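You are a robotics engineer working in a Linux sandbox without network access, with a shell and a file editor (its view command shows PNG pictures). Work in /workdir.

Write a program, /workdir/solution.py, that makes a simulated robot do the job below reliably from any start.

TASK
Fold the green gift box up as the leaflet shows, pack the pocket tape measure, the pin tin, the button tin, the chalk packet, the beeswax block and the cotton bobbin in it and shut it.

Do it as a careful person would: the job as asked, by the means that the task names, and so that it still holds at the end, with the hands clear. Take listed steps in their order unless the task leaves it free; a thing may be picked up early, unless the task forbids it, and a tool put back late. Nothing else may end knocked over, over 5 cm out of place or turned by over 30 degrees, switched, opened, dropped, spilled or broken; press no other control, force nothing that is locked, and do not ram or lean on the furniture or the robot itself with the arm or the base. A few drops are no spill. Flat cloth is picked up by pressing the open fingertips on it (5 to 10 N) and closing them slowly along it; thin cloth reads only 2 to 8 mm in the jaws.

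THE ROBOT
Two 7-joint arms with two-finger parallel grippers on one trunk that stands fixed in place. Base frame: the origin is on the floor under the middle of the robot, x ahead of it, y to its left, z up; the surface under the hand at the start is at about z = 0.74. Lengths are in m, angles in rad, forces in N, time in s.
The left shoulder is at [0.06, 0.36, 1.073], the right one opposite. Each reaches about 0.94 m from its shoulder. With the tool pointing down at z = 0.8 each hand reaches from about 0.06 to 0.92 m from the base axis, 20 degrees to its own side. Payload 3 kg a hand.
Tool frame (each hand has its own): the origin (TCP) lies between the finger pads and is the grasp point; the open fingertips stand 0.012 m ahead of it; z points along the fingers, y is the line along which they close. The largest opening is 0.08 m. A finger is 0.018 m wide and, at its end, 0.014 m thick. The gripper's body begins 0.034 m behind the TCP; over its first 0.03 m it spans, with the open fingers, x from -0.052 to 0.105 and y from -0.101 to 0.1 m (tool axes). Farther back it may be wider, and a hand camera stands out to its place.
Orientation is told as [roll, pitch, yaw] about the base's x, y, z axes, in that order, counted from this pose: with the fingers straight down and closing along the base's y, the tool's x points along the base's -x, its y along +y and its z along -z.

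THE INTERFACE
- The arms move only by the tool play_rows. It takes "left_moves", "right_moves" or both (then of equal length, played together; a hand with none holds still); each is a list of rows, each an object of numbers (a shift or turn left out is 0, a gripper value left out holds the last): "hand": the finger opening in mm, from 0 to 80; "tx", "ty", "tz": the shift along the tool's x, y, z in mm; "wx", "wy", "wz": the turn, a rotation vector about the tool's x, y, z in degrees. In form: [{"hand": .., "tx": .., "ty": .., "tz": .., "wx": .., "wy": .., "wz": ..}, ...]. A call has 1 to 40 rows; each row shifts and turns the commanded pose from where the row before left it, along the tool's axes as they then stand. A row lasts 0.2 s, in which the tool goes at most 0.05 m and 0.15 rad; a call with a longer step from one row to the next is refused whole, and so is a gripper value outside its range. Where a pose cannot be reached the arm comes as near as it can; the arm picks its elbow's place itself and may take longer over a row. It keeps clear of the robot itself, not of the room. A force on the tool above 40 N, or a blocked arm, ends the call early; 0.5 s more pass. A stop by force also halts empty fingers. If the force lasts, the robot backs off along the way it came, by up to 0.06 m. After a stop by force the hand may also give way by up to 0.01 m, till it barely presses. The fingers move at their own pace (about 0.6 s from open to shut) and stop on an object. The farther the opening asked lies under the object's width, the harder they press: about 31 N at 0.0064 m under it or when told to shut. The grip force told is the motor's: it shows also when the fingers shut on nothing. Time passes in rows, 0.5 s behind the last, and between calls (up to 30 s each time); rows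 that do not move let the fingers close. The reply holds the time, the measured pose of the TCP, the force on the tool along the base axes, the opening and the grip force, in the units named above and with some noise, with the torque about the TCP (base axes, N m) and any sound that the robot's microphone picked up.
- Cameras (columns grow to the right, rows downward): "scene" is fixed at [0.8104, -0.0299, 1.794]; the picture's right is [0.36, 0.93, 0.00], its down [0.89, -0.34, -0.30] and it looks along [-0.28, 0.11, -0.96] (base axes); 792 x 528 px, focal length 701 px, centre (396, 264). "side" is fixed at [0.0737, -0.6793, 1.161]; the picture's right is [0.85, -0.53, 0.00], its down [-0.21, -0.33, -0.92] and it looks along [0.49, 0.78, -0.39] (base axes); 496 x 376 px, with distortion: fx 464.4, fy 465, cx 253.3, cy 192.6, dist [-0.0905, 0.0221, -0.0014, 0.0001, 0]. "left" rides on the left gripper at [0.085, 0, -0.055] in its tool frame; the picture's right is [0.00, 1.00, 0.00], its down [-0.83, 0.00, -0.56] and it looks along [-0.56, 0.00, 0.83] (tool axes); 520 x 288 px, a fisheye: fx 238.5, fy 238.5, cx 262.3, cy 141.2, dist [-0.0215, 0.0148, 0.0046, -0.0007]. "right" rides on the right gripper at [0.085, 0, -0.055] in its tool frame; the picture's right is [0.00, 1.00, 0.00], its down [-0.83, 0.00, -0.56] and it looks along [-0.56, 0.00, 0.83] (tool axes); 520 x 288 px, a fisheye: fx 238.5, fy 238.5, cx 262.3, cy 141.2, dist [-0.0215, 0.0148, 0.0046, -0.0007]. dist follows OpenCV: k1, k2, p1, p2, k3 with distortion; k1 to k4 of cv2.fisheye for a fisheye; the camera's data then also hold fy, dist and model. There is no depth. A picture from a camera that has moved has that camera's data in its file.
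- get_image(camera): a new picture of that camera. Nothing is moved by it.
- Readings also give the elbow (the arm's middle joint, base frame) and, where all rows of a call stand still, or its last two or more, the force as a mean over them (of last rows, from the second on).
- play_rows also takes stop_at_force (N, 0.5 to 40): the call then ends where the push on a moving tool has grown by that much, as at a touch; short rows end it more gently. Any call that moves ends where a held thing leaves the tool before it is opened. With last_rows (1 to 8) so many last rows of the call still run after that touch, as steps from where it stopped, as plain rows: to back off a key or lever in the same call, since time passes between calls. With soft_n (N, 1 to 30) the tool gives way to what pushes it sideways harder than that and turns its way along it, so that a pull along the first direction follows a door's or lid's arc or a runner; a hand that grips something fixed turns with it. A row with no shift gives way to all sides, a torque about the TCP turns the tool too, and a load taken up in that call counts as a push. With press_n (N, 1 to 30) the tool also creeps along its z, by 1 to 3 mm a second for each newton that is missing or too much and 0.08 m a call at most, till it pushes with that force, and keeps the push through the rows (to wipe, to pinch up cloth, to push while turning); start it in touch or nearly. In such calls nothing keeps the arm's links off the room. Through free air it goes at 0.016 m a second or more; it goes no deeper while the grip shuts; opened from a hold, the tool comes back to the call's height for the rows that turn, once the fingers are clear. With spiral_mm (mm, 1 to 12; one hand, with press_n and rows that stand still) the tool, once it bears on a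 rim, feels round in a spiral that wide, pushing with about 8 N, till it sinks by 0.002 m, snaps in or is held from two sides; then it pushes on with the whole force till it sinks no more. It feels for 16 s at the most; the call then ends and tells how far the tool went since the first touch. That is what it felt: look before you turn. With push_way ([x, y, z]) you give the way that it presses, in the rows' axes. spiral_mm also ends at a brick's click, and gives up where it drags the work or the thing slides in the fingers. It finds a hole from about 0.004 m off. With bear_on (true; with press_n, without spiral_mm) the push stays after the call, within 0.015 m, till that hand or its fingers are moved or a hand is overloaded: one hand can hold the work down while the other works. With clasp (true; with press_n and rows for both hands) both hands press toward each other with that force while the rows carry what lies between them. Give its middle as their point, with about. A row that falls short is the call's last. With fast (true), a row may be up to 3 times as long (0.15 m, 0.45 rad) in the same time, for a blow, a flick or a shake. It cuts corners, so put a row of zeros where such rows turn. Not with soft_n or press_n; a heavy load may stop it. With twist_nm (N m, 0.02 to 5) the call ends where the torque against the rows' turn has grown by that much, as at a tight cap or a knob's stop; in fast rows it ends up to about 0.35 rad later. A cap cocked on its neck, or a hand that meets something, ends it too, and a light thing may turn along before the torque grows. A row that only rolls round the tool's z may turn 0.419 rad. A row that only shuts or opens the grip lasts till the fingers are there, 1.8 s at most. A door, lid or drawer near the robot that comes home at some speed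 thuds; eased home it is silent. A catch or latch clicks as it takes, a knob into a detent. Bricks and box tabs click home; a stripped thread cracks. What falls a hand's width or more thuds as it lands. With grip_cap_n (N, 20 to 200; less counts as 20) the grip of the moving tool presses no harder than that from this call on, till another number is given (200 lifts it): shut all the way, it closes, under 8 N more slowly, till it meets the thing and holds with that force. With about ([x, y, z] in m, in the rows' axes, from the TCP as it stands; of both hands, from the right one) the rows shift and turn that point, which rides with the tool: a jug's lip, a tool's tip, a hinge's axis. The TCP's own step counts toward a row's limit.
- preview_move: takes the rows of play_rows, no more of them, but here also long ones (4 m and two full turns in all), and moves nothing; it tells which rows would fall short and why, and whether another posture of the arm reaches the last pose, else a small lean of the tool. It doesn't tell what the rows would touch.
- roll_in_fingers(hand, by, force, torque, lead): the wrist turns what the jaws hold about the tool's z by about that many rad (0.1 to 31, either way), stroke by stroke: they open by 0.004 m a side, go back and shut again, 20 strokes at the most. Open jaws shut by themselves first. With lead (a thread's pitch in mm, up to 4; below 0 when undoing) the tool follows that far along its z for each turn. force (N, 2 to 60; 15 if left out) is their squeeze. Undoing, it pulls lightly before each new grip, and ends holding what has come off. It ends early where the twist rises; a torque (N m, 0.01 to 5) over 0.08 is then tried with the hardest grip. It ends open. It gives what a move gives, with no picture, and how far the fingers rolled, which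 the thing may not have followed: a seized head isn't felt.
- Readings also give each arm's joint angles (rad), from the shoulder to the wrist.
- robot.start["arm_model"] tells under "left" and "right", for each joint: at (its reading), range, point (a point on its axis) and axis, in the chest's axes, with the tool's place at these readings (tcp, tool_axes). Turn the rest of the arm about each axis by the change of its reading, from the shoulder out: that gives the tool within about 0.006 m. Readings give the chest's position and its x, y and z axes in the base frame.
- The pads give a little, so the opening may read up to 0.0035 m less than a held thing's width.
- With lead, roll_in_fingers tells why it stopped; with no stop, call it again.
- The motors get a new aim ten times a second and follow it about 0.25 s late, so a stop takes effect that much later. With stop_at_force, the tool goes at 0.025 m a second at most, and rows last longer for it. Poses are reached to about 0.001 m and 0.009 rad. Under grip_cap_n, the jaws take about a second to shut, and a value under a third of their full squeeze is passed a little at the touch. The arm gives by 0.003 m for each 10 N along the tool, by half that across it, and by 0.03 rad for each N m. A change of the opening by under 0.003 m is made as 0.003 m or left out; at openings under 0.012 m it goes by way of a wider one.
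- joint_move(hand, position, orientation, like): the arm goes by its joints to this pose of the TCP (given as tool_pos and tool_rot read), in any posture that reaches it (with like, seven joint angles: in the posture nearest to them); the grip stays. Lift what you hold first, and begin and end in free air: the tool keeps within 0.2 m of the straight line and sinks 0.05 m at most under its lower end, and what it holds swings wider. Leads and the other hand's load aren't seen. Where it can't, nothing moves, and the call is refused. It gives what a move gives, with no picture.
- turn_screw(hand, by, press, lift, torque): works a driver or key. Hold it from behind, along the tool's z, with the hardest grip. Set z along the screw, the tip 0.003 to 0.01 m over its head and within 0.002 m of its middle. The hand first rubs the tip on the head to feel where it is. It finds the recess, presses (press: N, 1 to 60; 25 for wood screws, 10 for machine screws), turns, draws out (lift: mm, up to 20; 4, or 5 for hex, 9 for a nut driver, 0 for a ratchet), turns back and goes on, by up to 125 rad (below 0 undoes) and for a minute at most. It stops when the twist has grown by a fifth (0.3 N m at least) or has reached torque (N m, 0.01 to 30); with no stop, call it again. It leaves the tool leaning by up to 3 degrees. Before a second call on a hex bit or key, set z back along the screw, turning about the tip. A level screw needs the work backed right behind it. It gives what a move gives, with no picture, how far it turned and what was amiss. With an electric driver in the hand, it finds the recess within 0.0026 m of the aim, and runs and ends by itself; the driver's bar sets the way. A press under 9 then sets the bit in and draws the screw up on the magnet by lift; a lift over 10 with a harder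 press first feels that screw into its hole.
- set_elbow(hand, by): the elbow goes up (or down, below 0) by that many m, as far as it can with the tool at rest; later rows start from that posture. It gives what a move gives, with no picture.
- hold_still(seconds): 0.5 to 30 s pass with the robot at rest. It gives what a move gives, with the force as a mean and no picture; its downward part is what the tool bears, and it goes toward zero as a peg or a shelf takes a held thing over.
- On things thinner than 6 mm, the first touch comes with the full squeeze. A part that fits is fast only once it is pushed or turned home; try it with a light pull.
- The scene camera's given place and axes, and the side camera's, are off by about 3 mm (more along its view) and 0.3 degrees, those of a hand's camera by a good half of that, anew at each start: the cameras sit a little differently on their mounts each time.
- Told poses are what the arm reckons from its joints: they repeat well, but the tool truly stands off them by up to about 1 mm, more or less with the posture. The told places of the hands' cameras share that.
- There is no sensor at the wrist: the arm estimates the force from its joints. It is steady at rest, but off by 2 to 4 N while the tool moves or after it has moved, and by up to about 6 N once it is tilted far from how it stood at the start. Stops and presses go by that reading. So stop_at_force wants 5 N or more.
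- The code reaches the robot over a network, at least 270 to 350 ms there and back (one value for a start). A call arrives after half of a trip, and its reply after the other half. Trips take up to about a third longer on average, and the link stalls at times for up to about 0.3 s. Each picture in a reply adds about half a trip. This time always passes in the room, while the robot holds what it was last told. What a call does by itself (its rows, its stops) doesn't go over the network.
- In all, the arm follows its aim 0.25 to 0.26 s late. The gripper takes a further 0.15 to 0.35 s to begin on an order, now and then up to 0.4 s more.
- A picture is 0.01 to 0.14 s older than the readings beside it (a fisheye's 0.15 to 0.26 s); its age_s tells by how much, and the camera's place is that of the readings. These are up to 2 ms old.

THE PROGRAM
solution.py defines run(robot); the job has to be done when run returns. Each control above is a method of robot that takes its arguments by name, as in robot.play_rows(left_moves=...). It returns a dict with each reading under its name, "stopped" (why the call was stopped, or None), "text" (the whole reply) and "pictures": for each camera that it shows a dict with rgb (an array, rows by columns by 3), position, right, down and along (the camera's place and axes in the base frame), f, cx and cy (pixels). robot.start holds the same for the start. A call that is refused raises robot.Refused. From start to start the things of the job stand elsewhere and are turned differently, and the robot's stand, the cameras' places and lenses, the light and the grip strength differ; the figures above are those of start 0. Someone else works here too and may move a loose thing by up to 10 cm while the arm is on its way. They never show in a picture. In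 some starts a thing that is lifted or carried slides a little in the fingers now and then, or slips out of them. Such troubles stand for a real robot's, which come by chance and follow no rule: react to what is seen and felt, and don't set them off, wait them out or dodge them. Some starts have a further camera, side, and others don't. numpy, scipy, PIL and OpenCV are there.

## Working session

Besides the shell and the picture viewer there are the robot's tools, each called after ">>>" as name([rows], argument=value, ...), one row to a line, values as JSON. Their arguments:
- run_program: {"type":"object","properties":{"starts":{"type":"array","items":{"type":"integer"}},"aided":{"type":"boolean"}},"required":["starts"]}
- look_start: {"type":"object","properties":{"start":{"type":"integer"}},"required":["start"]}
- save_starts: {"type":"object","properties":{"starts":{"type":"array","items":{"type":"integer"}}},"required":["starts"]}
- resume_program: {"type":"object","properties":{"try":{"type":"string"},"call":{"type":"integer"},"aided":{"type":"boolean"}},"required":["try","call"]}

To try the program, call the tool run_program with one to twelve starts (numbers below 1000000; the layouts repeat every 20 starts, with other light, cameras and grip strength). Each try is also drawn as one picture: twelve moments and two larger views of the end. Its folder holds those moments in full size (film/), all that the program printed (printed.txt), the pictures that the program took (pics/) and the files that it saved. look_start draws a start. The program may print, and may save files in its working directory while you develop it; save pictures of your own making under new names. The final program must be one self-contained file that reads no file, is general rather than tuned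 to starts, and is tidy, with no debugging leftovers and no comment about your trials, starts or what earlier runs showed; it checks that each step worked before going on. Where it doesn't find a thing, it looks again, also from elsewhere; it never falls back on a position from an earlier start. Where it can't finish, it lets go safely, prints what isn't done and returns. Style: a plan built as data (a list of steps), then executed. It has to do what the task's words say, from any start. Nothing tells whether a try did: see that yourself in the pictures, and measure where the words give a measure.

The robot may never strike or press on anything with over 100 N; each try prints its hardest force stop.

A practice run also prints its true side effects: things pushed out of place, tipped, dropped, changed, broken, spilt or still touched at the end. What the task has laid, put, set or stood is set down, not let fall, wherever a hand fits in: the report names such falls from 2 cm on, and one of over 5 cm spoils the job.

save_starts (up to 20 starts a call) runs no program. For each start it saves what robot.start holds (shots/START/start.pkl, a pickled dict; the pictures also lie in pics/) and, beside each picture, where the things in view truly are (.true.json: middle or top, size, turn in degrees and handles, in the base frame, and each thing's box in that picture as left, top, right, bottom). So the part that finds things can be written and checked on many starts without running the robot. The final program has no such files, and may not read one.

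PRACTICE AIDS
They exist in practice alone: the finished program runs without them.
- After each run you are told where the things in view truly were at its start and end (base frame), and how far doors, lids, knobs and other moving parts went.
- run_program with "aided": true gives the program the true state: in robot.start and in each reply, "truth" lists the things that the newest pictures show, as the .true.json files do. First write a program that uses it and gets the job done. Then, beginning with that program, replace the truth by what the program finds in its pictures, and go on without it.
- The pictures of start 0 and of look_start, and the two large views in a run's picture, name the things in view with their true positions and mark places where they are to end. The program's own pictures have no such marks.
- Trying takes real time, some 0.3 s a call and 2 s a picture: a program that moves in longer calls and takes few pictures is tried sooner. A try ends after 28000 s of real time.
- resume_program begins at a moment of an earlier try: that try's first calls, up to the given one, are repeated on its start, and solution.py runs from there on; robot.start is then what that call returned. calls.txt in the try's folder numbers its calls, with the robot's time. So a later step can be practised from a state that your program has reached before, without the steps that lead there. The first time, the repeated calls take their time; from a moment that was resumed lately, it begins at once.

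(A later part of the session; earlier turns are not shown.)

>>> run_program(starts=[200,201,202,203,205,206,207,209,210,213,216,217], aided=true)

```text
start 200: the program ran to its end; ended at 750 s after 287 calls; force stops 3, the hardest at 52 N; side effects: none; picture: runs/084_start200/film.png
truly, at the start (base frame, m): green gift box middle [0.57, 0.203, 0.741], turned -6.0 degrees; pocket tape measure middle [0.345, -0.193, 0.749], turned 38.0 degrees; green gift box inside top [0.57, 0.205, 0.743], turned -6.0 degrees; pin tin middle [0.495, -0.131, 0.748], turned -56.0 degrees; button tin middle [0.384, 0.005, 0.749], turned 121.0 degrees; chalk packet middle [0.639, -0.226, 0.748], turned -10.0 degrees; beeswax block middle [0.595, -0.056, 0.749], turned 3.0 degrees; cotton bobbin middle [0.477, -0.017, 0.749], turned 29.0 degrees; green gift box back wall middle [0.58, 0.31, 0.741], turned to -0.0 degrees (shut 90.0, open 0.0); green gift box left side middle [0.454, 0.215, 0.741], turned to 0.0 degrees (shut 90.0, open 0.0); green gift box left back ear middle [0.464, 0.32, 0.741], turned to 0.0 degrees (shut 90.0, open 0.0); green gift box right side middle [0.686, 0.192, 0.741], turned to 0.0 degrees (shut 90.0, open 0.0); green gift box right back ear middle [0.696, 0.298, 0.741], turned to 0.0 degrees (shut 90.0, open 0.0); green gift box front wall middle [0.56, 0.097, 0.741], turned to -0.0 degrees (shut 90.0, open 0.0); green gift box lid middle [0.59, 0.411, 0.741], turned to 0.0 degrees (shut 90.0, open 0.0); green gift box wall top middle [0.557, 0.069, 0.741], turned to -0.0 degrees (shut 90.0, open 0.0)
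truly, at the end (base frame, m): green gift box middle [0.493, 0.12, 0.742], turned -3.0 degrees; pocket tape measure middle [0.345, -0.193, 0.749], turned 38.0 degrees; green gift box inside top [0.493, 0.121, 0.743], turned -3.0 degrees; pin tin middle [0.495, -0.131, 0.748], turned -56.0 degrees; button tin middle [0.384, 0.005, 0.749], turned 121.0 degrees; chalk packet middle [0.639, -0.226, 0.748], turned -10.0 degrees; beeswax block middle [0.595, -0.056, 0.749], turned 3.0 degrees; cotton bobbin middle [0.438, -0.082, 0.749], turned 28.0 degrees; green gift box wall top middle [0.489, 0.041, 0.792], turned to 83.8 degrees (shut 90.0, open 0.0); green gift box front wall middle [0.489, 0.038, 0.767], turned to 89.5 degrees (shut 90.0, open 0.0); green gift box inner wall middle [0.489, 0.045, 0.768], turned to 95.3 degrees (shut 90.0, open 0.0); green gift box right front ear middle [0.551, 0.038, 0.767], turned to 89.6 degrees (shut 90.0, open 0.0); green gift box left front ear middle [0.426, 0.045, 0.767], turned to 89.6 degrees (shut 90.0, open 0.0); green gift box lid flap middle [0.509, 0.417, 0.757], turned to 49.5 degrees (shut 90.0, open 0.0); green gift box right side middle [0.585, 0.115, 0.767], turned to 89.3 degrees (shut 90.0, open 0.0); green gift box left side middle [0.401, 0.124, 0.767], turned to 89.0 degrees (shut 90.0, open 0.0)
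truly, parts that move: green gift box back wall turns from 90 (shut) to 0 (open) degrees: -0 at the start, -0.1 to 0.1 on the way, -0 at the end; green gift box left side turns from 90 (shut) to 0 (open) degrees: 0 at the start, 0 to 139.4 on the way, 89 at the end; green gift box left back ear turns from 90 (shut) to 0 (open) degrees: 0 at the start, -7.1 to 143.3 on the way, 82.8 at the end; green gift box right side turns from 90 (shut) to 0 (open) degrees: 0 at the start, 0 to 137.2 on the way, 89.3 at the end; green gift box right back ear turns from 90 (shut) to 0 (open) degrees: 0 at the start, -3.9 to 143.4 on the way, 82.9 at the end; green gift box front wall turns from 90 (shut) to 0 (open) degrees: -0 at the start, -0 to 93.2 on the way, 89.5 at the end; green gift box lid turns from 90 (shut) to 0 (open) degrees: 0 at the start, 0 to 0.1 on the way, -0 at the end; green gift box wall top turns from 90 (shut) to 0 (open) degrees: -0 at the start, -0 to 97.2 on the way, 83.8 at the end
raise the back wall: stopped in row 7 (left hand): the force on the tool passed its limit at 52 N (the reading
raise the back wall: stopped in row 7 (left hand): the force on the tool passed its limit at 50 N (the reading
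raise the back wall: stopped in row 4 (left hand): the force on the tool passed its limit at 40 N (the reading
Not done from 16 raise the back wall

start 201: the program ran to its end; ended at 1076 s after 452 calls; force stops 2, the hardest at 40 N; side effects: none; picture: runs/084_start201/film.png
truly, at the start (base frame, m): green gift box middle [0.545, 0.175, 0.741], turned 32.0 degrees; pocket tape measure middle [0.443, -0.095, 0.749], turned -76.0 degrees; green gift box inside top [0.544, 0.176, 0.743], turned 32.0 degrees; pin tin middle [0.417, -0.322, 0.748], turned 5.0 degrees; button tin middle [0.366, 0.009, 0.749], turned -155.0 degrees; chalk packet middle [0.59, -0.114, 0.748], turned -116.0 degrees; beeswax block middle [0.694, -0.125, 0.749], turned -108.0 degrees; cotton bobbin middle [0.486, -0.265, 0.749], turned 166.0 degrees; green gift box right side middle [0.643, 0.237, 0.741], turned to 0.0 degrees (shut 90.0, open 0.0); green gift box right front ear middle [0.701, 0.146, 0.741], turned to -0.0 degrees (shut 90.0, open 0.0); green gift box front wall middle [0.602, 0.085, 0.741], turned to -0.0 degrees (shut 90.0, open 0.0); green gift box right back ear middle [0.586, 0.327, 0.741], turned to 0.0 degrees (shut 90.0, open 0.0); green gift box back wall middle [0.488, 0.265, 0.741], turned to -0.0 degrees (shut 90.0, open 0.0); green gift box wall top middle [0.617, 0.061, 0.741], turned to -0.0 degrees (shut 90.0, open 0.0); leaflet middle [0.867, 0.195, 0.873], turned -79.0 degrees; green gift box inner wall middle [0.632, 0.037, 0.741], turned to -0.0 degrees (shut 90.0, open 0.0)
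truly, at the end (base frame, m): green gift box middle [0.509, 0.18, 0.741], turned 2.0 degrees; pocket tape measure middle [0.459, 0.149, 0.752], turned -79.0 degrees; green gift box inside top [0.509, 0.182, 0.743], turned 2.0 degrees; pin tin middle [0.452, 0.216, 0.751], turned 92.0 degrees; button tin middle [0.565, 0.148, 0.752], turned -152.0 degrees; chalk packet middle [0.564, 0.221, 0.751], turned -89.0 degrees; beeswax block middle [0.509, 0.222, 0.752], turned -89.0 degrees; cotton bobbin middle [0.513, 0.156, 0.752], turned 166.0 degrees; green gift box wall top middle [0.511, 0.102, 0.792], turned to 85.7 degrees (shut 90.0, open 0.0); green gift box front wall middle [0.512, 0.098, 0.767], turned to 89.4 degrees (shut 90.0, open 0.0); green gift box inner wall middle [0.511, 0.105, 0.767], turned to 93.5 degrees (shut 90.0, open 0.0); green gift box lid flap middle [0.511, 0.11, 0.765], turned to 85.3 degrees (shut 90.0, open 0.0); green gift box left front ear middle [0.449, 0.1, 0.767], turned to 89.6 degrees (shut 90.0, open 0.0); green gift box right front ear middle [0.574, 0.103, 0.767], turned to 89.6 degrees (shut 90.0, open 0.0); green gift box lid middle [0.509, 0.187, 0.789], turned to 94.4 degrees (shut 90.0, open 0.0); green gift box left lid wing middle [0.422, 0.182, 0.769], turned to 89.7 degrees (shut 90.0, open 0.0)
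truly, parts that move: green gift box right side turns from 90 (shut) to 0 (open) degrees: 0 at the start, 0 to 139.3 on the way, 89.6 at the end; green gift box right front ear turns from 90 (shut) to 0 (open) degrees: -0 at the start, -6.7 to 138.3 on the way, 89.6 at the end; green gift box front wall turns from 90 (shut) to 0 (open) degrees: -0 at the start, -0 to 92.5 on the way, 89.4 at the end; green gift box right back ear turns from 90 (shut) to 0 (open) degrees: 0 at the start, -6.8 to 144.2 on the way, 89.6 at the end; green gift box back wall turns from 90 (shut) to 0 (open) degrees: -0 at the start, -0.2 to 90.5 on the way, 87.6 at the end; green gift box wall top turns from 90 (shut) to 0 (open) degrees: -0 at the start, -0 to 97.2 on the way, 85.7 at the end; green gift box inner wall turns from 90 (shut) to 0 (open) degrees: -0 at the start, -0 to 104.3 on the way, 93.5 at the end; green gift box left back ear turns from 90 (shut) to 0 (open) degrees: 0 at the start, -9.3 to 145.7 on the way, 89.6 at the end
crease the near wing: stopped in row 6 (left hand): the force on the tool passed its limit at 40 N (the readin
crease the near wing: stopped in row 8 (left hand): the arm was blocked (forearm on the other arm); the comman
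pack the pin tin: the pin tin does not show in the box
done

start 202: the program ran to its end; ended at 541 s after 224 calls; force stops 3, the hardest at 40 N; side effects: none; picture: runs/084_start202/film.png
truly, at the start (base frame, m): green gift box middle [0.576, 0.108, 0.741], turned 1.0 degrees; pocket tape measure middle [0.693, -0.276, 0.749], turned 45.0 degrees; green gift box inside top [0.576, 0.11, 0.743], turned 1.0 degrees; pin tin middle [0.445, -0.156, 0.748], turned 139.0 degrees; button tin middle [0.591, -0.237, 0.749], turned -126.0 degrees; chalk packet middle [0.522, -0.208, 0.748], turned -87.0 degrees; beeswax block middle [0.703, -0.094, 0.749], turned -169.0 degrees; cotton bobbin middle [0.497, -0.316, 0.749], turned -149.0 degrees; green gift box back wall middle [0.575, 0.215, 0.741], turned to -0.0 degrees (shut 90.0, open 0.0); green gift box left back ear middle [0.459, 0.213, 0.741], turned to 0.0 degrees (shut 90.0, open 0.0); green gift box left side middle [0.46, 0.107, 0.741], turned to 0.0 degrees (shut 90.0, open 0.0); green gift box lid middle [0.574, 0.316, 0.741], turned to 0.0 degrees (shut 90.0, open 0.0); green gift box left lid wing middle [0.468, 0.319, 0.741], turned to 0.0 degrees (shut 90.0, open 0.0); green gift box right back ear middle [0.692, 0.216, 0.741], turned to 0.0 degrees (shut 90.0, open 0.0); green gift box right side middle [0.693, 0.109, 0.741], turned to 0.0 degrees (shut 90.0, open 0.0); green gift box front wall middle [0.578, 0.001, 0.741], turned to -0.0 degrees (shut 90.0, open 0.0)
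truly, at the end (base frame, m): green gift box middle [0.512, 0.141, 0.742], turned -3.0 degrees; pocket tape measure middle [0.693, -0.276, 0.749], turned 45.0 degrees; green gift box inside top [0.512, 0.143, 0.743], turned -3.0 degrees; pin tin middle [0.445, -0.156, 0.748], turned 139.0 degrees; button tin middle [0.591, -0.237, 0.749], turned -126.0 degrees; chalk packet middle [0.522, -0.208, 0.748], turned -87.0 degrees; beeswax block middle [0.703, -0.094, 0.749], turned -169.0 degrees; cotton bobbin middle [0.497, -0.316, 0.749], turned -149.0 degrees; green gift box lid middle [0.522, 0.349, 0.741], turned to 0.0 degrees (shut 90.0, open 0.0); green gift box back wall middle [0.517, 0.248, 0.742], turned to -0.0 degrees (shut 90.0, open 0.0); green gift box left lid wing middle [0.416, 0.358, 0.742], turned to 0.2 degrees (shut 90.0, open 0.0); green gift box right back ear middle [0.58, 0.219, 0.767], turned to 83.2 degrees (shut 90.0, open 0.0); green gift box left back ear middle [0.452, 0.226, 0.767], turned to 83.5 degrees (shut 90.0, open 0.0); green gift box right lid wing middle [0.629, 0.347, 0.742], turned to 0.1 degrees (shut 90.0, open 0.0); green gift box lid flap middle [0.527, 0.446, 0.742], turned to 0.6 degrees (shut 90.0, open 0.0); green gift box right side middle [0.604, 0.136, 0.767], turned to 88.9 degrees (shut 90.0, open 0.0)
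truly, parts that move: green gift box back wall turns from 90 (shut) to 0 (open) degrees: -0 at the start, -0.3 to -0 on the way, -0 at the end; green gift box left back ear turns from 90 (shut) to 0 (open) degrees: 0 at the start, -8.3 to 144.2 on the way, 83.5 at the end; green gift box left side turns from 90 (shut) to 0 (open) degrees: 0 at the start, 0 to 140 on the way, 89.2 at the end; green gift box lid turns from 90 (shut) to 0 (open) degrees: 0 at the start, 0 to 0.2 on the way, 0 at the end; green gift box left lid wing turns from 90 (shut) to 0 (open) degrees: 0 at the start, 0 to 0.2 on the way, 0.2 at the end; green gift box right back ear turns from 90 (shut) to 0 (open) degrees: 0 at the start, -5.3 to 143.8 on the way, 83.2 at the end; green gift box right side turns from 90 (shut) to 0 (open) degrees: 0 at the start, 0 to 138.1 on the way, 88.9 at the end; green gift box front wall turns from 90 (shut) to 0 (open) degrees: -0 at the start, -0 to 92 on the way, 89.5 at the end
crease the near wing: stopped in row 5 (left hand): the force on the tool passed its limit at 40 N (the readin
crease the near wing: stopped in row 8 (left hand): the force on the tool passed its limit at 40 N (the readin
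crease the near wing: stopped in row 3 (right hand): the force on the tool passed its limit at 40 N (the readi
Not done from 12 crease the near wing

start 203: the program ran to its end; ended at 647 s after 252 calls; force stops 1, the hardest at 47 N; side effects: none; picture: runs/084_start203/film.png
truly, at the start (base frame, m): green gift box middle [0.625, 0.158, 0.741], turned 13.0 degrees; pocket tape measure middle [0.491, -0.087, 0.749], turned -138.0 degrees; green gift box inside top [0.625, 0.16, 0.743], turned 13.0 degrees; pin tin middle [0.487, -0.184, 0.748], turned 106.0 degrees; button tin middle [0.834, -0.129, 0.749], turned -76.0 degrees; chalk packet middle [0.72, -0.155, 0.748], turned 31.0 degrees; beeswax block middle [0.637, -0.157, 0.749], turned 89.0 degrees; cotton bobbin middle [0.629, -0.264, 0.749], turned 112.0 degrees; green gift box right side middle [0.739, 0.183, 0.741], turned to 0.0 degrees (shut 90.0, open 0.0); green gift box front wall middle [0.648, 0.054, 0.741], turned to -0.0 degrees (shut 90.0, open 0.0); green gift box back wall middle [0.602, 0.262, 0.741], turned to -0.0 degrees (shut 90.0, open 0.0); green gift box wall top middle [0.655, 0.026, 0.741], turned to -0.0 degrees (shut 90.0, open 0.0); green gift box right front ear middle [0.762, 0.079, 0.741], turned to -0.0 degrees (shut 90.0, open 0.0); green gift box left side middle [0.511, 0.133, 0.741], turned to 0.0 degrees (shut 90.0, open 0.0); green gift box right back ear middle [0.716, 0.287, 0.741], turned to 0.0 degrees (shut 90.0, open 0.0); green gift box inner wall middle [0.661, -0.001, 0.741], turned to -0.0 degrees (shut 90.0, open 0.0)
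truly, at the end (base frame, m): green gift box middle [0.534, 0.16, 0.742], turned 2.0 degrees; pocket tape measure middle [0.491, -0.087, 0.749], turned -138.0 degrees; green gift box inside top [0.534, 0.162, 0.743], turned 2.0 degrees; pin tin middle [0.487, -0.184, 0.748], turned 106.0 degrees; button tin middle [0.834, -0.129, 0.749], turned -76.0 degrees; chalk packet middle [0.72, -0.155, 0.748], turned 31.0 degrees; beeswax block middle [0.637, -0.157, 0.749], turned 89.0 degrees; cotton bobbin middle [0.629, -0.264, 0.749], turned 112.0 degrees; green gift box left back ear middle [0.467, 0.24, 0.767], turned to 82.9 degrees (shut 90.0, open 0.0); green gift box right back ear middle [0.595, 0.244, 0.767], turned to 82.9 degrees (shut 90.0, open 0.0); green gift box back wall middle [0.53, 0.267, 0.741], turned to -0.0 degrees (shut 90.0, open 0.0); green gift box left side middle [0.442, 0.157, 0.767], turned to 89.0 degrees (shut 90.0, open 0.0); green gift box right side middle [0.626, 0.163, 0.767], turned to 88.8 degrees (shut 90.0, open 0.0); green gift box wall top middle [0.536, 0.082, 0.792], turned to 81.0 degrees (shut 90.0, open 0.0); green gift box inner wall middle [0.536, 0.086, 0.768], turned to 98.1 degrees (shut 90.0, open 0.0); green gift box front wall middle [0.536, 0.078, 0.767], turned to 89.5 degrees (shut 90.0, open 0.0)
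truly, parts that move: green gift box right side turns from 90 (shut) to 0 (open) degrees: 0 at the start, 0 to 139.4 on the way, 88.8 at the end; green gift box front wall turns from 90 (shut) to 0 (open) degrees: -0 at the start, -0 to 92.7 on the way, 89.5 at the end; green gift box back wall turns from 90 (shut) to 0 (open) degrees: -0 at the start, -0.2 to 0.1 on the way, -0 at the end; green gift box wall top turns from 90 (shut) to 0 (open) degrees: -0 at the start, -0 to 97 on the way, 81 at the end; green gift box right front ear turns from 90 (shut) to 0 (open) degrees: -0 at the start, -6.8 to 139 on the way, 89.6 at the end; green gift box left side turns from 90 (shut) to 0 (open) degrees: 0 at the start, 0 to 139.4 on the way, 89 at the end; green gift box right back ear turns from 90 (shut) to 0 (open) degrees: 0 at the start, -7 to 143.3 on the way, 82.9 at the end; green gift box inner wall turns from 90 (shut) to 0 (open) degrees: -0 at the start, -0 to 105.8 on the way, 98.1 at the end
start the flap: stopped in row 5 (right hand): the arm was blocked (hand on the other arm); the commanded pose
start the flap: stopped in row 5 (right hand): the force on the tool passed its limit at 47 N (the readings ar
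start the flap: the right hand falls short of its pose
Not done from 15 start the flap

start 205: the program ran to its end; ended at 838 s after 352 calls; force stops 2, the hardest at 40 N; side effects: none; picture: runs/084_start205/film.png
truly, at the start (base frame, m): green gift box middle [0.588, 0.19, 0.741], turned -24.0 degrees; pocket tape measure middle [0.598, -0.142, 0.749], turned -120.0 degrees; green gift box inside top [0.589, 0.192, 0.743], turned -24.0 degrees; pin tin middle [0.531, -0.336, 0.748], turned 17.0 degrees; button tin middle [0.805, -0.175, 0.749], turned -117.0 degrees; chalk packet middle [0.804, -0.089, 0.748], turned -71.0 degrees; beeswax block middle [0.726, 0.011, 0.749], turned -131.0 degrees; cotton bobbin middle [0.64, -0.227, 0.749], turned -21.0 degrees; green gift box back wall middle [0.632, 0.287, 0.741], turned to -0.0 degrees (shut 90.0, open 0.0); green gift box lid middle [0.674, 0.38, 0.741], turned to 0.0 degrees (shut 90.0, open 0.0); green gift box left back ear middle [0.526, 0.335, 0.741], turned to 0.0 degrees (shut 90.0, open 0.0); green gift box right back ear middle [0.738, 0.239, 0.741], turned to 0.0 degrees (shut 90.0, open 0.0); green gift box left lid wing middle [0.578, 0.427, 0.741], turned to 0.0 degrees (shut 90.0, open 0.0); green gift box left side middle [0.482, 0.238, 0.741], turned to 0.0 degrees (shut 90.0, open 0.0); green gift box right lid wing middle [0.772, 0.339, 0.741], turned to 0.0 degrees (shut 90.0, open 0.0); green gift box right side middle [0.694, 0.142, 0.741], turned to 0.0 degrees (shut 90.0, open 0.0)
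truly, at the end (base frame, m): green gift box middle [0.538, 0.153, 0.741], turned -3.0 degrees; pocket tape measure middle [0.487, 0.126, 0.752], turned -120.0 degrees; green gift box inside top [0.538, 0.155, 0.743], turned -3.0 degrees; pin tin middle [0.484, 0.189, 0.751], turned 87.0 degrees; button tin middle [0.592, 0.116, 0.752], turned -120.0 degrees; chalk packet middle [0.595, 0.19, 0.751], turned -93.0 degrees; beeswax block middle [0.658, 0.075, 0.749], turned -117.0 degrees; cotton bobbin middle [0.64, -0.227, 0.749], turned -21.0 degrees; green gift box right front ear middle [0.597, 0.072, 0.767], turned to 89.6 degrees (shut 90.0, open 0.0); green gift box wall top middle [0.534, 0.075, 0.792], turned to 84.0 degrees (shut 90.0, open 0.0); green gift box front wall middle [0.534, 0.071, 0.767], turned to 89.5 degrees (shut 90.0, open 0.0); green gift box inner wall middle [0.534, 0.078, 0.768], turned to 95.2 degrees (shut 90.0, open 0.0); green gift box right side middle [0.63, 0.148, 0.767], turned to 89.0 degrees (shut 90.0, open 0.0); green gift box left front ear middle [0.472, 0.078, 0.767], turned to 89.6 degrees (shut 90.0, open 0.0); green gift box right back ear middle [0.606, 0.23, 0.767], turned to 85.2 degrees (shut 90.0, open 0.0); green gift box left side middle [0.446, 0.158, 0.767], turned to 89.0 degrees (shut 90.0, open 0.0)
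truly, parts that move: green gift box back wall turns from 90 (shut) to 0 (open) degrees: -0 at the start, -0.5 to 41.6 on the way, 40.9 at the end; green gift box lid turns from 90 (shut) to 0 (open) degrees: 0 at the start, 0 to 16.3 on the way, 3.9 at the end; green gift box left back ear turns from 90 (shut) to 0 (open) degrees: 0 at the start, -4.2 to 144.2 on the way, 85.2 at the end; green gift box right back ear turns from 90 (shut) to 0 (open) degrees: 0 at the start, -6.7 to 145.1 on the way, 85.2 at the end; green gift box left lid wing turns from 90 (shut) to 0 (open) degrees: 0 at the start, 0 to 150.8 on the way, 88.5 at the end; green gift box left side turns from 90 (shut) to 0 (open) degrees: 0 at the start, 0 to 137.4 on the way, 89 at the end; green gift box right lid wing turns from 90 (shut) to 0 (open) degrees: 0 at the start, 0 to 156.1 on the way, 91.6 at the end; green gift box right side turns from 90 (shut) to 0 (open) degrees: 0 at the start, 0 to 139 on the way, 89 at the end
crease the far wing: stopped in row 11 (right hand): the arm was blocked (hand on the other arm); the commande
crease the far wing: the right hand falls short of its pose
pack the beeswax block: stopped in row 6 (right hand): the held thing left the tool; the commanded pose is now
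pack the beeswax block: stopped in row 5 (right hand): the force on the tool passed its limit at 40 N (the rea
pack the beeswax block: stopped in row 5 (right hand): the force on the tool passed its limit at 40 N (the rea
Not done from 21 pack the beeswax block

start 206: the program ran to its end; ended at 987 s after 405 calls; force stops 2, the hardest at 42 N; side effects: none; picture: runs/084_start206/film.png
truly, at the start (base frame, m): green gift box middle [0.466, 0.037, 0.741], turned 12.0 degrees; pocket tape measure middle [0.6, -0.256, 0.749], turned 162.0 degrees; green gift box inside top [0.466, 0.039, 0.743], turned 12.0 degrees; pin tin middle [0.304, -0.157, 0.748], turned -22.0 degrees; button tin middle [0.35, -0.27, 0.749], turned 56.0 degrees; chalk packet middle [0.502, -0.253, 0.748], turned 55.0 degrees; beeswax block middle [0.417, -0.348, 0.749], turned 55.0 degrees; cotton bobbin middle [0.514, -0.385, 0.749], turned 59.0 degrees; green gift box right front ear middle [0.603, -0.043, 0.741], turned to -0.0 degrees (shut 90.0, open 0.0); green gift box right side middle [0.581, 0.062, 0.741], turned to 0.0 degrees (shut 90.0, open 0.0); leaflet middle [0.759, 0.191, 0.873], turned -79.0 degrees; green gift box front wall middle [0.489, -0.067, 0.741], turned to -0.0 degrees (shut 90.0, open 0.0); green gift box wall top middle [0.495, -0.095, 0.741], turned to -0.0 degrees (shut 90.0, open 0.0); green gift box inner wall middle [0.501, -0.122, 0.741], turned to -0.0 degrees (shut 90.0, open 0.0); green gift box right back ear middle [0.558, 0.166, 0.741], turned to 0.0 degrees (shut 90.0, open 0.0); green gift box back wall middle [0.444, 0.142, 0.741], turned to -0.0 degrees (shut 90.0, open 0.0)
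truly, at the end (base frame, m): green gift box middle [0.483, 0.193, 0.741], turned 6.0 degrees; pocket tape measure middle [0.434, 0.158, 0.752], turned 159.0 degrees; green gift box inside top [0.483, 0.195, 0.743], turned 6.0 degrees; pin tin middle [0.304, -0.157, 0.748], turned -22.0 degrees; button tin middle [0.35, -0.27, 0.749], turned 56.0 degrees; chalk packet middle [0.502, -0.253, 0.748], turned 55.0 degrees; beeswax block middle [0.417, -0.348, 0.749], turned 55.0 degrees; cotton bobbin middle [0.514, -0.385, 0.749], turned 59.0 degrees; green gift box lid flap middle [0.461, 0.415, 0.905], turned to 51.4 degrees (shut 90.0, open 0.0)
truly, parts that move: green gift box right front ear turns from 90 (shut) to 0 (open) degrees: -0 at the start, -7 to 136.7 on the way, 89.6 at the end; green gift box right side turns from 90 (shut) to 0 (open) degrees: 0 at the start, 0 to 139.5 on the way, 88.9 at the end; green gift box front wall turns from 90 (shut) to 0 (open) degrees: -0 at the start, -0 to 93.1 on the way, 89.5 at the end; green gift box wall top turns from 90 (shut) to 0 (open) degrees: -0 at the start, -0 to 82.1 on the way, 82.1 at the end; green gift box inner wall turns from 90 (shut) to 0 (open) degrees: -0 at the start, -0 to 106.4 on the way, 97 at the end; green gift box right back ear turns from 90 (shut) to 0 (open) degrees: 0 at the start, -7.2 to 144.7 on the way, 85.2 at the end; green gift box back wall turns from 90 (shut) to 0 (open) degrees: -0 at the start, -1.5 to 41.8 on the way, 41.6 at the end; green gift box lid flap turns from 90 (shut) to 0 (open) degrees: 0 at the start, 0 to 93 on the way, 51.4 at the end
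fold the front wall over the ears: stopped in row 10 (right hand): the force on the tool passed its limit at 4
crease the near wing: stopped in row 10 (left hand): the force on the tool passed its limit at 40 N (the readi
pack the pocket tape measure: the pocket tape measure does not show in the box
pack the pocket tape measure: the pocket tape measure is not to be seen
pack the pocket tape measure: the pocket tape measure is not to be seen
Not done from 17 pack the pocket tape measure

start 207: the program ran to its end; ended at 589 s after 246 calls; force stops 1, the hardest at 40 N; side effects: none; picture: runs/084_start207/film.png
truly, at the start (base frame, m): green gift box middle [0.569, 0.038, 0.741], turned 1.0 degrees; pocket tape measure middle [0.498, -0.224, 0.749], turned -35.0 degrees; green gift box inside top [0.569, 0.04, 0.743], turned 1.0 degrees; pin tin middle [0.685, -0.32, 0.748], turned 176.0 degrees; button tin middle [0.643, -0.215, 0.749], turned -112.0 degrees; chalk packet middle [0.756, -0.197, 0.748], turned -85.0 degrees; beeswax block middle [0.773, -0.332, 0.749], turned 100.0 degrees; cotton bobbin middle [0.772, -0.104, 0.749], turned -104.0 degrees; green gift box left side middle [0.452, 0.037, 0.741], turned to 0.0 degrees (shut 90.0, open 0.0); green gift box left back ear middle [0.451, 0.143, 0.741], turned to 0.0 degrees (shut 90.0, open 0.0); green gift box back wall middle [0.567, 0.145, 0.741], turned to -0.0 degrees (shut 90.0, open 0.0); green gift box left front ear middle [0.453, -0.071, 0.741], turned to -0.0 degrees (shut 90.0, open 0.0); green gift box front wall middle [0.57, -0.069, 0.741], turned to -0.0 degrees (shut 90.0, open 0.0); green gift box left lid wing middle [0.46, 0.248, 0.741], turned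 to 0.0 degrees (shut 90.0, open 0.0); green gift box wall top middle [0.57, -0.097, 0.741], turned to -0.0 degrees (shut 90.0, open 0.0); green gift box lid middle [0.566, 0.246, 0.741], turned to 0.0 degrees (shut 90.0, open 0.0)
truly, at the end (base frame, m): green gift box middle [0.528, 0.112, 0.742], turned 9.0 degrees; pocket tape measure middle [0.498, -0.224, 0.749], turned -35.0 degrees; green gift box inside top [0.528, 0.114, 0.743], turned 9.0 degrees; pin tin middle [0.685, -0.32, 0.748], turned 176.0 degrees; button tin middle [0.643, -0.215, 0.749], turned -112.0 degrees; chalk packet middle [0.756, -0.197, 0.748], turned -85.0 degrees; beeswax block middle [0.773, -0.332, 0.749], turned 100.0 degrees; cotton bobbin middle [0.772, -0.104, 0.749], turned -104.0 degrees; green gift box left back ear middle [0.452, 0.182, 0.767], turned to 84.1 degrees (shut 90.0, open 0.0); green gift box right back ear middle [0.579, 0.202, 0.767], turned to 83.2 degrees (shut 90.0, open 0.0); green gift box left side middle [0.437, 0.098, 0.767], turned to 89.1 degrees (shut 90.0, open 0.0); green gift box wall top middle [0.54, 0.034, 0.792], turned to 80.8 degrees (shut 90.0, open 0.0); green gift box back wall middle [0.512, 0.218, 0.742], turned to -0.0 degrees (shut 90.0, open 0.0); green gift box right side middle [0.619, 0.126, 0.767], turned to 88.7 degrees (shut 90.0, open 0.0); green gift box inner wall middle [0.54, 0.038, 0.768], turned to 98.3 degrees (shut 90.0, open 0.0); green gift box front wall middle [0.541, 0.031, 0.767], turned to 89.5 degrees (shut 90.0, open 0.0)
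truly, parts that move: green gift box left side turns from 90 (shut) to 0 (open) degrees: 0 at the start, 0 to 140.2 on the way, 89.1 at the end; green gift box left back ear turns from 90 (shut) to 0 (open) degrees: 0 at the start, -8.7 to 144.9 on the way, 84.1 at the end; green gift box back wall turns from 90 (shut) to 0 (open) degrees: -0 at the start, -0.4 to -0 on the way, -0 at the end; green gift box left front ear turns from 90 (shut) to 0 (open) degrees: -0 at the start, -8.4 to 138.5 on the way, 89.6 at the end; green gift box front wall turns from 90 (shut) to 0 (open) degrees: -0 at the start, -0 to 92.2 on the way, 89.5 at the end; green gift box left lid wing turns from 90 (shut) to 0 (open) degrees: 0 at the start, 0 to 153.9 on the way, 90.3 at the end; green gift box wall top turns from 90 (shut) to 0 (open) degrees: -0 at the start, -0 to 97.2 on the way, 80.8 at the end; green gift box lid turns from 90 (shut) to 0 (open) degrees: 0 at the start, 0 to 0.3 on the way, 0 at the end
crease the near wing: stopped in row 6 (left hand): the arm was blocked (arm near the other arm); the commande
crease the far wing: stopped in row 3 (right hand): the arm was blocked (hand on the other arm); the commanded
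crease the far wing: stopped in row 3 (right hand): the force on the tool passed its limit at 40 N (the readin
crease the far wing: stopped in row 3 (right hand): the arm was blocked (hand on the other arm); the commanded
Not done from 14 crease the far wing

start 209: the program ran to its end; ended at 769 s after 293 calls; force stops 3, the hardest at 51 N; side effects: none; picture: runs/084_start209/film.png
truly, at the start (base frame, m): green gift box middle [0.563, 0.165, 0.741], turned 25.0 degrees; pocket tape measure middle [0.691, -0.119, 0.749], turned -133.0 degrees; green gift box inside top [0.562, 0.166, 0.743], turned 25.0 degrees; pin tin middle [0.457, -0.047, 0.748], turned 125.0 degrees; button tin middle [0.612, -0.179, 0.749], turned 175.0 degrees; chalk packet middle [0.463, -0.325, 0.748], turned -7.0 degrees; beeswax block middle [0.49, -0.18, 0.749], turned 165.0 degrees; cotton bobbin middle [0.816, -0.227, 0.749], turned -116.0 degrees; green gift box right side middle [0.669, 0.213, 0.741], turned to 0.0 degrees (shut 90.0, open 0.0); green gift box right back ear middle [0.625, 0.31, 0.741], turned to 0.0 degrees (shut 90.0, open 0.0); green gift box right front ear middle [0.714, 0.116, 0.741], turned to -0.0 degrees (shut 90.0, open 0.0); green gift box back wall middle [0.519, 0.262, 0.741], turned to -0.0 degrees (shut 90.0, open 0.0); green gift box front wall middle [0.608, 0.068, 0.741], turned to -0.0 degrees (shut 90.0, open 0.0); green gift box wall top middle [0.62, 0.042, 0.741], turned to -0.0 degrees (shut 90.0, open 0.0); leaflet middle [0.907, 0.175, 0.873], turned -98.0 degrees; green gift box right lid wing middle [0.571, 0.401, 0.741], turned to 0.0 degrees (shut 90.0, open 0.0)
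truly, at the end (base frame, m): green gift box middle [0.498, 0.115, 0.742], turned -2.0 degrees; pocket tape measure middle [0.691, -0.119, 0.749], turned -133.0 degrees; green gift box inside top [0.498, 0.117, 0.743], turned -2.0 degrees; pin tin middle [0.457, -0.047, 0.748], turned 125.0 degrees; button tin middle [0.612, -0.179, 0.749], turned 175.0 degrees; chalk packet middle [0.463, -0.325, 0.748], turned -7.0 degrees; beeswax block middle [0.49, -0.18, 0.749], turned 165.0 degrees; cotton bobbin middle [0.816, -0.227, 0.749], turned -116.0 degrees; green gift box wall top middle [0.495, 0.037, 0.792], turned to 81.5 degrees (shut 90.0, open 0.0); green gift box front wall middle [0.495, 0.033, 0.767], turned to 89.5 degrees (shut 90.0, open 0.0); green gift box inner wall middle [0.495, 0.041, 0.768], turned to 97.6 degrees (shut 90.0, open 0.0); green gift box right front ear middle [0.557, 0.034, 0.767], turned to 89.6 degrees (shut 90.0, open 0.0); green gift box left front ear middle [0.432, 0.039, 0.767], turned to 89.6 degrees (shut 90.0, open 0.0); green gift box lid flap middle [0.51, 0.413, 0.757], turned to 49.5 degrees (shut 90.0, open 0.0); green gift box right side middle [0.589, 0.111, 0.767], turned to 89.9 degrees (shut 90.0, open 0.0); green gift box left side middle [0.406, 0.119, 0.767], turned to 89.0 degrees (shut 90.0, open 0.0)
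truly, parts that move: green gift box right side turns from 90 (shut) to 0 (open) degrees: 0 at the start, 0 to 139.7 on the way, 89.9 at the end; green gift box right back ear turns from 90 (shut) to 0 (open) degrees: 0 at the start, -7.7 to 144.4 on the way, 83.9 at the end; green gift box right front ear turns from 90 (shut) to 0 (open) degrees: -0 at the start, -7.5 to 139.2 on the way, 89.6 at the end; green gift box back wall turns from 90 (shut) to 0 (open) degrees: -0 at the start, -1.3 to -0 on the way, -0 at the end; green gift box front wall turns from 90 (shut) to 0 (open) degrees: -0 at the start, -0 to 93.5 on the way, 89.5 at the end; green gift box wall top turns from 90 (shut) to 0 (open) degrees: -0 at the start, -0 to 97.2 on the way, 81.5 at the end; green gift box right lid wing turns from 90 (shut) to 0 (open) degrees: 0 at the start, 0 to 153.1 on the way, 89.8 at the end; green gift box left back ear turns from 90 (shut) to 0 (open) degrees: 0 at the start, -4.6 to 144.3 on the way, 83.4 at the end
raise the back wall: stopped in row 4 (left hand): the force on the tool passed its limit at 40 N (the reading
raise the back wall: stopped in row 7 (left hand): the force on the tool passed its limit at 51 N (the reading
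raise the back wall: stopped in row 7 (left hand): the force on the tool passed its limit at 44 N (the reading
Not done from 16 raise the back wall

start 210: the program ran to its end; ended at 687 s after 256 calls; force stops 1, the hardest at 40 N; side effects: none; picture: runs/084_start210/film.png
truly, at the start (base frame, m): green gift box middle [0.541, 0.23, 0.741], turned -50.0 degrees; pocket tape measure middle [0.407, -0.094, 0.749], turned -110.0 degrees; green gift box inside top [0.542, 0.231, 0.743], turned -50.0 degrees; pin tin middle [0.464, -0.187, 0.748], turned -94.0 degrees; button tin middle [0.603, -0.043, 0.749], turned -29.0 degrees; chalk packet middle [0.648, 0.033, 0.748], turned 9.0 degrees; beeswax block middle [0.53, -0.216, 0.749], turned -94.0 degrees; cotton bobbin middle [0.616, -0.239, 0.749], turned -122.0 degrees; green gift box back wall middle [0.623, 0.298, 0.741], turned to -0.0 degrees (shut 90.0, open 0.0); green gift box left back ear middle [0.549, 0.388, 0.741], turned to 0.0 degrees (shut 90.0, open 0.0); green gift box lid middle [0.701, 0.363, 0.741], turned to 0.0 degrees (shut 90.0, open 0.0); green gift box left lid wing middle [0.636, 0.447, 0.741], turned to 0.0 degrees (shut 90.0, open 0.0); green gift box left side middle [0.466, 0.32, 0.741], turned to 0.0 degrees (shut 90.0, open 0.0); green gift box right back ear middle [0.697, 0.208, 0.741], turned to 0.0 degrees (shut 90.0, open 0.0); green gift box right lid wing middle [0.772, 0.283, 0.741], turned to 0.0 degrees (shut 90.0, open 0.0); green gift box right side middle [0.615, 0.14, 0.741], turned to 0.0 degrees (shut 90.0, open 0.0)
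truly, at the end (base frame, m): green gift box middle [0.462, 0.209, 0.742], turned -12.0 degrees; pocket tape measure middle [0.407, -0.094, 0.749], turned -110.0 degrees; green gift box inside top [0.463, 0.21, 0.743], turned -12.0 degrees; pin tin middle [0.464, -0.187, 0.748], turned -94.0 degrees; button tin middle [0.603, -0.043, 0.749], turned -29.0 degrees; chalk packet middle [0.648, 0.033, 0.748], turned 9.0 degrees; beeswax block middle [0.53, -0.216, 0.749], turned -94.0 degrees; cotton bobbin middle [0.616, -0.239, 0.749], turned -122.0 degrees; green gift box wall top middle [0.436, 0.084, 0.755], turned to 129.3 degrees (shut 90.0, open 0.0); green gift box right front ear middle [0.517, 0.113, 0.775], turned to 81.0 degrees (shut 90.0, open 0.0); green gift box lid middle [0.505, 0.413, 0.741], turned to 0.0 degrees (shut 90.0, open 0.0); green gift box inner wall middle [0.442, 0.11, 0.751], turned to 52.3 degrees (shut 90.0, open 0.0); green gift box front wall middle [0.441, 0.105, 0.747], turned to 12.6 degrees (shut 90.0, open 0.0); green gift box lid flap middle [0.525, 0.508, 0.742], turned to 0.1 degrees (shut 90.0, open 0.0); green gift box left front ear middle [0.377, 0.143, 0.773], turned to 83.6 degrees (shut 90.0, open 0.0); green gift box left lid wing middle [0.402, 0.438, 0.742], turned to 0.1 degrees (shut 90.0, open 0.0)
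truly, parts that move: green gift box back wall turns from 90 (shut) to 0 (open) degrees: -0 at the start, -0.4 to 0.7 on the way, -0 at the end; green gift box left back ear turns from 90 (shut) to 0 (open) degrees: 0 at the start, -9.4 to 0 on the way, -0.9 at the end; green gift box lid turns from 90 (shut) to 0 (open) degrees: 0 at the start, 0 to 0.3 on the way, 0 at the end; green gift box left lid wing turns from 90 (shut) to 0 (open) degrees: 0 at the start, 0 to 0.1 on the way, 0.1 at the end; green gift box left side turns from 90 (shut) to 0 (open) degrees: 0 at the start, 0 to 140.5 on the way, 74.3 at the end; green gift box right back ear turns from 90 (shut) to 0 (open) degrees: 0 at the start, -7.5 to 0 on the way, -0.9 at the end; green gift box right lid wing turns from 90 (shut) to 0 (open) degrees: 0 at the start, 0 to 0.1 on the way, 0.1 at the end; green gift box right side turns from 90 (shut) to 0 (open) degrees: 0 at the start, 0 to 139.6 on the way, 82.6 at the end
fold the front wall over the ears: stopped in row 3 (left hand): the force on the tool passed its limit at 40 
fold the front wall over the ears: the tabs do not click into the floor
fold the front wall over the ears: the tabs do not click into the floor
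Not done from 8 fold the front wall over the ears

start 213: the program ran to its end; ended at 233 s after 105 calls; force stops 0; side effects: none; picture: runs/084_start213/film.png
truly, at the start (base frame, m): green gift box middle [0.602, 0.271, 0.741], turned 30.0 degrees; pocket tape measure middle [0.636, -0.077, 0.749], turned 81.0 degrees; green gift box inside top [0.601, 0.272, 0.743], turned 30.0 degrees; pin tin middle [0.776, -0.123, 0.748], turned 25.0 degrees; button tin middle [0.561, -0.007, 0.749], turned 72.0 degrees; chalk packet middle [0.719, 0.041, 0.748], turned -55.0 degrees; beeswax block middle [0.819, -0.049, 0.749], turned 16.0 degrees; cotton bobbin middle [0.691, -0.161, 0.749], turned -66.0 degrees; green gift box right side middle [0.703, 0.329, 0.741], turned to 0.0 degrees (shut 90.0, open 0.0); green gift box front wall middle [0.656, 0.178, 0.741], turned to -0.0 degrees (shut 90.0, open 0.0); green gift box back wall middle [0.548, 0.363, 0.741], turned to -0.0 degrees (shut 90.0, open 0.0); green gift box wall top middle [0.67, 0.154, 0.741], turned to -0.0 degrees (shut 90.0, open 0.0); green gift box right front ear middle [0.757, 0.237, 0.741], turned to -0.0 degrees (shut 90.0, open 0.0); green gift box right back ear middle [0.649, 0.421, 0.741], turned to 0.0 degrees (shut 90.0, open 0.0); green gift box left side middle [0.501, 0.212, 0.741], turned to 0.0 degrees (shut 90.0, open 0.0); green gift box inner wall middle [0.684, 0.13, 0.741], turned to -0.0 degrees (shut 90.0, open 0.0)
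truly, at the end (base frame, m): green gift box middle [0.546, 0.223, 0.742], turned -2.0 degrees; pocket tape measure middle [0.636, -0.077, 0.749], turned 81.0 degrees; green gift box inside top [0.546, 0.225, 0.743], turned -2.0 degrees; pin tin middle [0.776, -0.123, 0.748], turned 25.0 degrees; button tin middle [0.561, -0.007, 0.749], turned 72.0 degrees; chalk packet middle [0.719, 0.041, 0.748], turned -55.0 degrees; beeswax block middle [0.819, -0.049, 0.749], turned 16.0 degrees; cotton bobbin middle [0.691, -0.161, 0.749], turned -66.0 degrees; green gift box back wall middle [0.551, 0.33, 0.741], turned to -0.0 degrees (shut 90.0, open 0.0); green gift box right front ear middle [0.658, 0.111, 0.742], turned to 0.0 degrees (shut 90.0, open 0.0); green gift box lid middle [0.555, 0.431, 0.741], turned to -0.0 degrees (shut 90.0, open 0.0); green gift box left lid wing middle [0.449, 0.439, 0.742], turned to 0.0 degrees (shut 90.0, open 0.0); green gift box left back ear middle [0.434, 0.334, 0.742], turned to 0.0 degrees (shut 90.0, open 0.0); green gift box right lid wing middle [0.661, 0.43, 0.742], turned to 0.0 degrees (shut 90.0, open 0.0); green gift box right back ear middle [0.667, 0.325, 0.742], turned to 0.0 degrees (shut 90.0, open 0.0); green gift box lid flap middle [0.559, 0.528, 0.742], turned to 0.0 degrees (shut 90.0, open 0.0)
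truly, parts that move: green gift box right side turns from 90 (shut) to 0 (open) degrees: 0 at the start, 0 to 0 on the way, 0 at the end; green gift box front wall turns from 90 (shut) to 0 (open) degrees: -0 at the start, -0 to -0 on the way, 0 at the end; green gift box back wall turns from 90 (shut) to 0 (open) degrees: -0 at the start, -0 to -0 on the way, -0 at the end; green gift box wall top turns from 90 (shut) to 0 (open) degrees: -0 at the start, -0 to -0 on the way, -0 at the end; green gift box right front ear turns from 90 (shut) to 0 (open) degrees: -0 at the start, -0 to -0 on the way, 0 at the end; green gift box right back ear turns from 90 (shut) to 0 (open) degrees: 0 at the start, 0 to 0 on the way, 0 at the end; green gift box left side turns from 90 (shut) to 0 (open) degrees: 0 at the start, 0 to 0 on the way, 0 at the end; green gift box inner wall turns from 90 (shut) to 0 (open) degrees: -0 at the start, -0 to -0 on the way, -0 at the end
start the far side: the right hand falls short of its pose
start the far side: the right hand falls short of its pose
start the far side: the right hand falls short of its pose
Not done from 2 start the far side

start 216: the program ran to its end; ended at 518 s after 212 calls; force stops 1, the hardest at 40 N; side effects: none; picture: runs/084_start216/film.png
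truly, at the start (base frame, m): green gift box middle [0.509, 0.208, 0.741], turned 19.0 degrees; pocket tape measure middle [0.35, -0.023, 0.749], turned -113.0 degrees; green gift box inside top [0.509, 0.209, 0.743], turned 19.0 degrees; pin tin middle [0.459, -0.241, 0.748], turned -135.0 degrees; button tin middle [0.349, -0.13, 0.749], turned 118.0 degrees; chalk packet middle [0.636, -0.178, 0.748], turned 127.0 degrees; beeswax block middle [0.524, -0.093, 0.749], turned -106.0 degrees; cotton bobbin middle [0.442, -0.161, 0.749], turned 69.0 degrees; leaflet middle [0.771, 0.281, 0.873], turned -83.0 degrees; green gift box right side middle [0.62, 0.246, 0.741], turned to 0.0 degrees (shut 90.0, open 0.0); green gift box right front ear middle [0.654, 0.144, 0.741], turned to -0.0 degrees (shut 90.0, open 0.0); green gift box right back ear middle [0.585, 0.346, 0.741], turned to 0.0 degrees (shut 90.0, open 0.0); green gift box front wall middle [0.544, 0.107, 0.741], turned to -0.0 degrees (shut 90.0, open 0.0); green gift box back wall middle [0.474, 0.309, 0.741], turned to -0.0 degrees (shut 90.0, open 0.0); green gift box wall top middle [0.553, 0.08, 0.741], turned to -0.0 degrees (shut 90.0, open 0.0); green gift box inner wall middle [0.562, 0.054, 0.741], turned to -0.0 degrees (shut 90.0, open 0.0)
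truly, at the end (base frame, m): green gift box middle [0.483, 0.198, 0.742], turned 0.0 degrees; pocket tape measure middle [0.35, -0.023, 0.749], turned -113.0 degrees; green gift box inside top [0.483, 0.2, 0.743], turned 0.0 degrees; pin tin middle [0.459, -0.241, 0.748], turned -135.0 degrees; button tin middle [0.349, -0.13, 0.749], turned 118.0 degrees; chalk packet middle [0.636, -0.178, 0.748], turned 127.0 degrees; beeswax block middle [0.524, -0.093, 0.749], turned -106.0 degrees; cotton bobbin middle [0.442, -0.161, 0.749], turned 69.0 degrees; green gift box wall top middle [0.484, 0.12, 0.792], turned to 81.0 degrees (shut 90.0, open 0.0); green gift box front wall middle [0.484, 0.116, 0.767], turned to 89.5 degrees (shut 90.0, open 0.0); green gift box inner wall middle [0.484, 0.123, 0.768], turned to 98.1 degrees (shut 90.0, open 0.0); green gift box lid middle [0.482, 0.406, 0.741], turned to 0.1 degrees (shut 90.0, open 0.0); green gift box left front ear middle [0.421, 0.119, 0.767], turned to 89.6 degrees (shut 90.0, open 0.0); green gift box right front ear middle [0.547, 0.12, 0.767], turned to 89.6 degrees (shut 90.0, open 0.0); green gift box left lid wing middle [0.375, 0.409, 0.742], turned to 0.1 degrees (shut 90.0, open 0.0); green gift box lid flap middle [0.481, 0.503, 0.742], turned to 0.0 degrees (shut 90.0, open 0.0)
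truly, parts that move: green gift box right side turns from 90 (shut) to 0 (open) degrees: 0 at the start, 0 to 138.3 on the way, 88.9 at the end; green gift box right front ear turns from 90 (shut) to 0 (open) degrees: -0 at the start, -5.4 to 138.1 on the way, 89.6 at the end; green gift box right back ear turns from 90 (shut) to 0 (open) degrees: 0 at the start, -5.6 to 0 on the way, -1 at the end; green gift box front wall turns from 90 (shut) to 0 (open) degrees: -0 at the start, -0 to 93.1 on the way, 89.5 at the end; green gift box back wall turns from 90 (shut) to 0 (open) degrees: -0 at the start, -0.2 to -0 on the way, -0.1 at the end; green gift box wall top turns from 90 (shut) to 0 (open) degrees: -0 at the start, -0 to 96.8 on the way, 81 at the end; green gift box inner wall turns from 90 (shut) to 0 (open) degrees: -0 at the start, -0 to 108.4 on the way, 98.1 at the end; green gift box lid turns from 90 (shut) to 0 (open) degrees: 0 at the start, 0 to 0.2 on the way, 0.1 at the end
turn the far back ear in: the left hand falls short of its pose
turn the far back ear in: the left hand falls short of its pose
turn the far back ear in: the left hand falls short of its pose
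Not done from 11 turn the far back ear in

start 217: the program ran to its end; ended at 738 s after 305 calls; force stops 0; side effects: none; picture: runs/084_start217/film.png
truly, at the start (base frame, m): green gift box middle [0.465, 0.271, 0.741], turned -9.0 degrees; pocket tape measure middle [0.713, -0.113, 0.749], turned -101.0 degrees; green gift box inside top [0.465, 0.273, 0.743], turned -9.0 degrees; pin tin middle [0.597, 0.062, 0.748], turned -83.0 degrees; button tin middle [0.535, -0.146, 0.749], turned -107.0 degrees; chalk packet middle [0.636, -0.05, 0.748], turned -146.0 degrees; beeswax block middle [0.721, 0.155, 0.749], turned -69.0 degrees; cotton bobbin middle [0.683, 0.024, 0.749], turned 108.0 degrees; green gift box right side middle [0.58, 0.254, 0.741], turned to 0.0 degrees (shut 90.0, open 0.0); green gift box right back ear middle [0.596, 0.359, 0.741], turned to 0.0 degrees (shut 90.0, open 0.0); green gift box back wall middle [0.481, 0.377, 0.741], turned to -0.0 degrees (shut 90.0, open 0.0); green gift box front wall middle [0.449, 0.165, 0.741], turned to -0.0 degrees (shut 90.0, open 0.0); green gift box right front ear middle [0.564, 0.147, 0.741], turned to -0.0 degrees (shut 90.0, open 0.0); green gift box wall top middle [0.445, 0.137, 0.741], turned to -0.0 degrees (shut 90.0, open 0.0); green gift box left side middle [0.349, 0.288, 0.741], turned to -0.0 degrees (shut 90.0, open 0.0); green gift box left back ear middle [0.365, 0.393, 0.741], turned to 0.0 degrees (shut 90.0, open 0.0)
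truly, at the end (base frame, m): green gift box middle [0.461, 0.215, 0.741], turned -12.0 degrees; pocket tape measure middle [0.403, 0.199, 0.752], turned -99.0 degrees; green gift box inside top [0.461, 0.217, 0.743], turned -12.0 degrees; pin tin middle [0.412, 0.263, 0.751], turned -103.0 degrees; button tin middle [0.506, 0.17, 0.752], turned -111.0 degrees; chalk packet middle [0.523, 0.239, 0.751], turned -103.0 degrees; beeswax block middle [0.721, 0.155, 0.749], turned -69.0 degrees; cotton bobbin middle [0.683, 0.024, 0.749], turned 108.0 degrees; green gift box right front ear middle [0.505, 0.125, 0.767], turned to 89.6 degrees (shut 90.0, open 0.0); green gift box right side middle [0.551, 0.195, 0.767], turned to 89.0 degrees (shut 90.0, open 0.0); green gift box wall top middle [0.444, 0.139, 0.792], turned to 83.9 degrees (shut 90.0, open 0.0); green gift box front wall middle [0.443, 0.135, 0.767], turned to 89.5 degrees (shut 90.0, open 0.0); green gift box inner wall middle [0.445, 0.142, 0.768], turned to 95.2 degrees (shut 90.0, open 0.0); leaflet middle [0.897, 0.271, 0.873], turned -80.0 degrees; green gift box right back ear middle [0.541, 0.28, 0.767], turned to 85.3 degrees (shut 90.0, open 0.0); green gift box right lid wing middle [0.581, 0.354, 0.845], turned to 90.1 degrees (shut 90.0, open 0.0)
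truly, parts that move: green gift box right side turns from 90 (shut) to 0 (open) degrees: 0 at the start, 0 to 139.1 on the way, 89 at the end; green gift box right back ear turns from 90 (shut) to 0 (open) degrees: 0 at the start, -6.8 to 143.2 on the way, 85.3 at the end; green gift box back wall turns from 90 (shut) to 0 (open) degrees: -0 at the start, -0.1 to 41.8 on the way, 41.6 at the end; green gift box front wall turns from 90 (shut) to 0 (open) degrees: -0 at the start, -0 to 92.5 on the way, 89.5 at the end; green gift box right front ear turns from 90 (shut) to 0 (open) degrees: -0 at the start, -6.6 to 138.9 on the way, 89.6 at the end; green gift box wall top turns from 90 (shut) to 0 (open) degrees: -0 at the start, -0 to 97.1 on the way, 83.9 at the end; green gift box left side turns from 90 (shut) to 0 (open) degrees: -0 at the start, -0 to 140 on the way, 89 at the end; green gift box left back ear turns from 90 (shut) to 0 (open) degrees: 0 at the start, -8.2 to 144.2 on the way, 85.3 at the end
pack the beeswax block: the right hand falls short of its pose
pack the beeswax block: the right hand falls short of its pose
pack the beeswax block: the right hand falls short of its pose
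Not done from 21 pack the beeswax block
```

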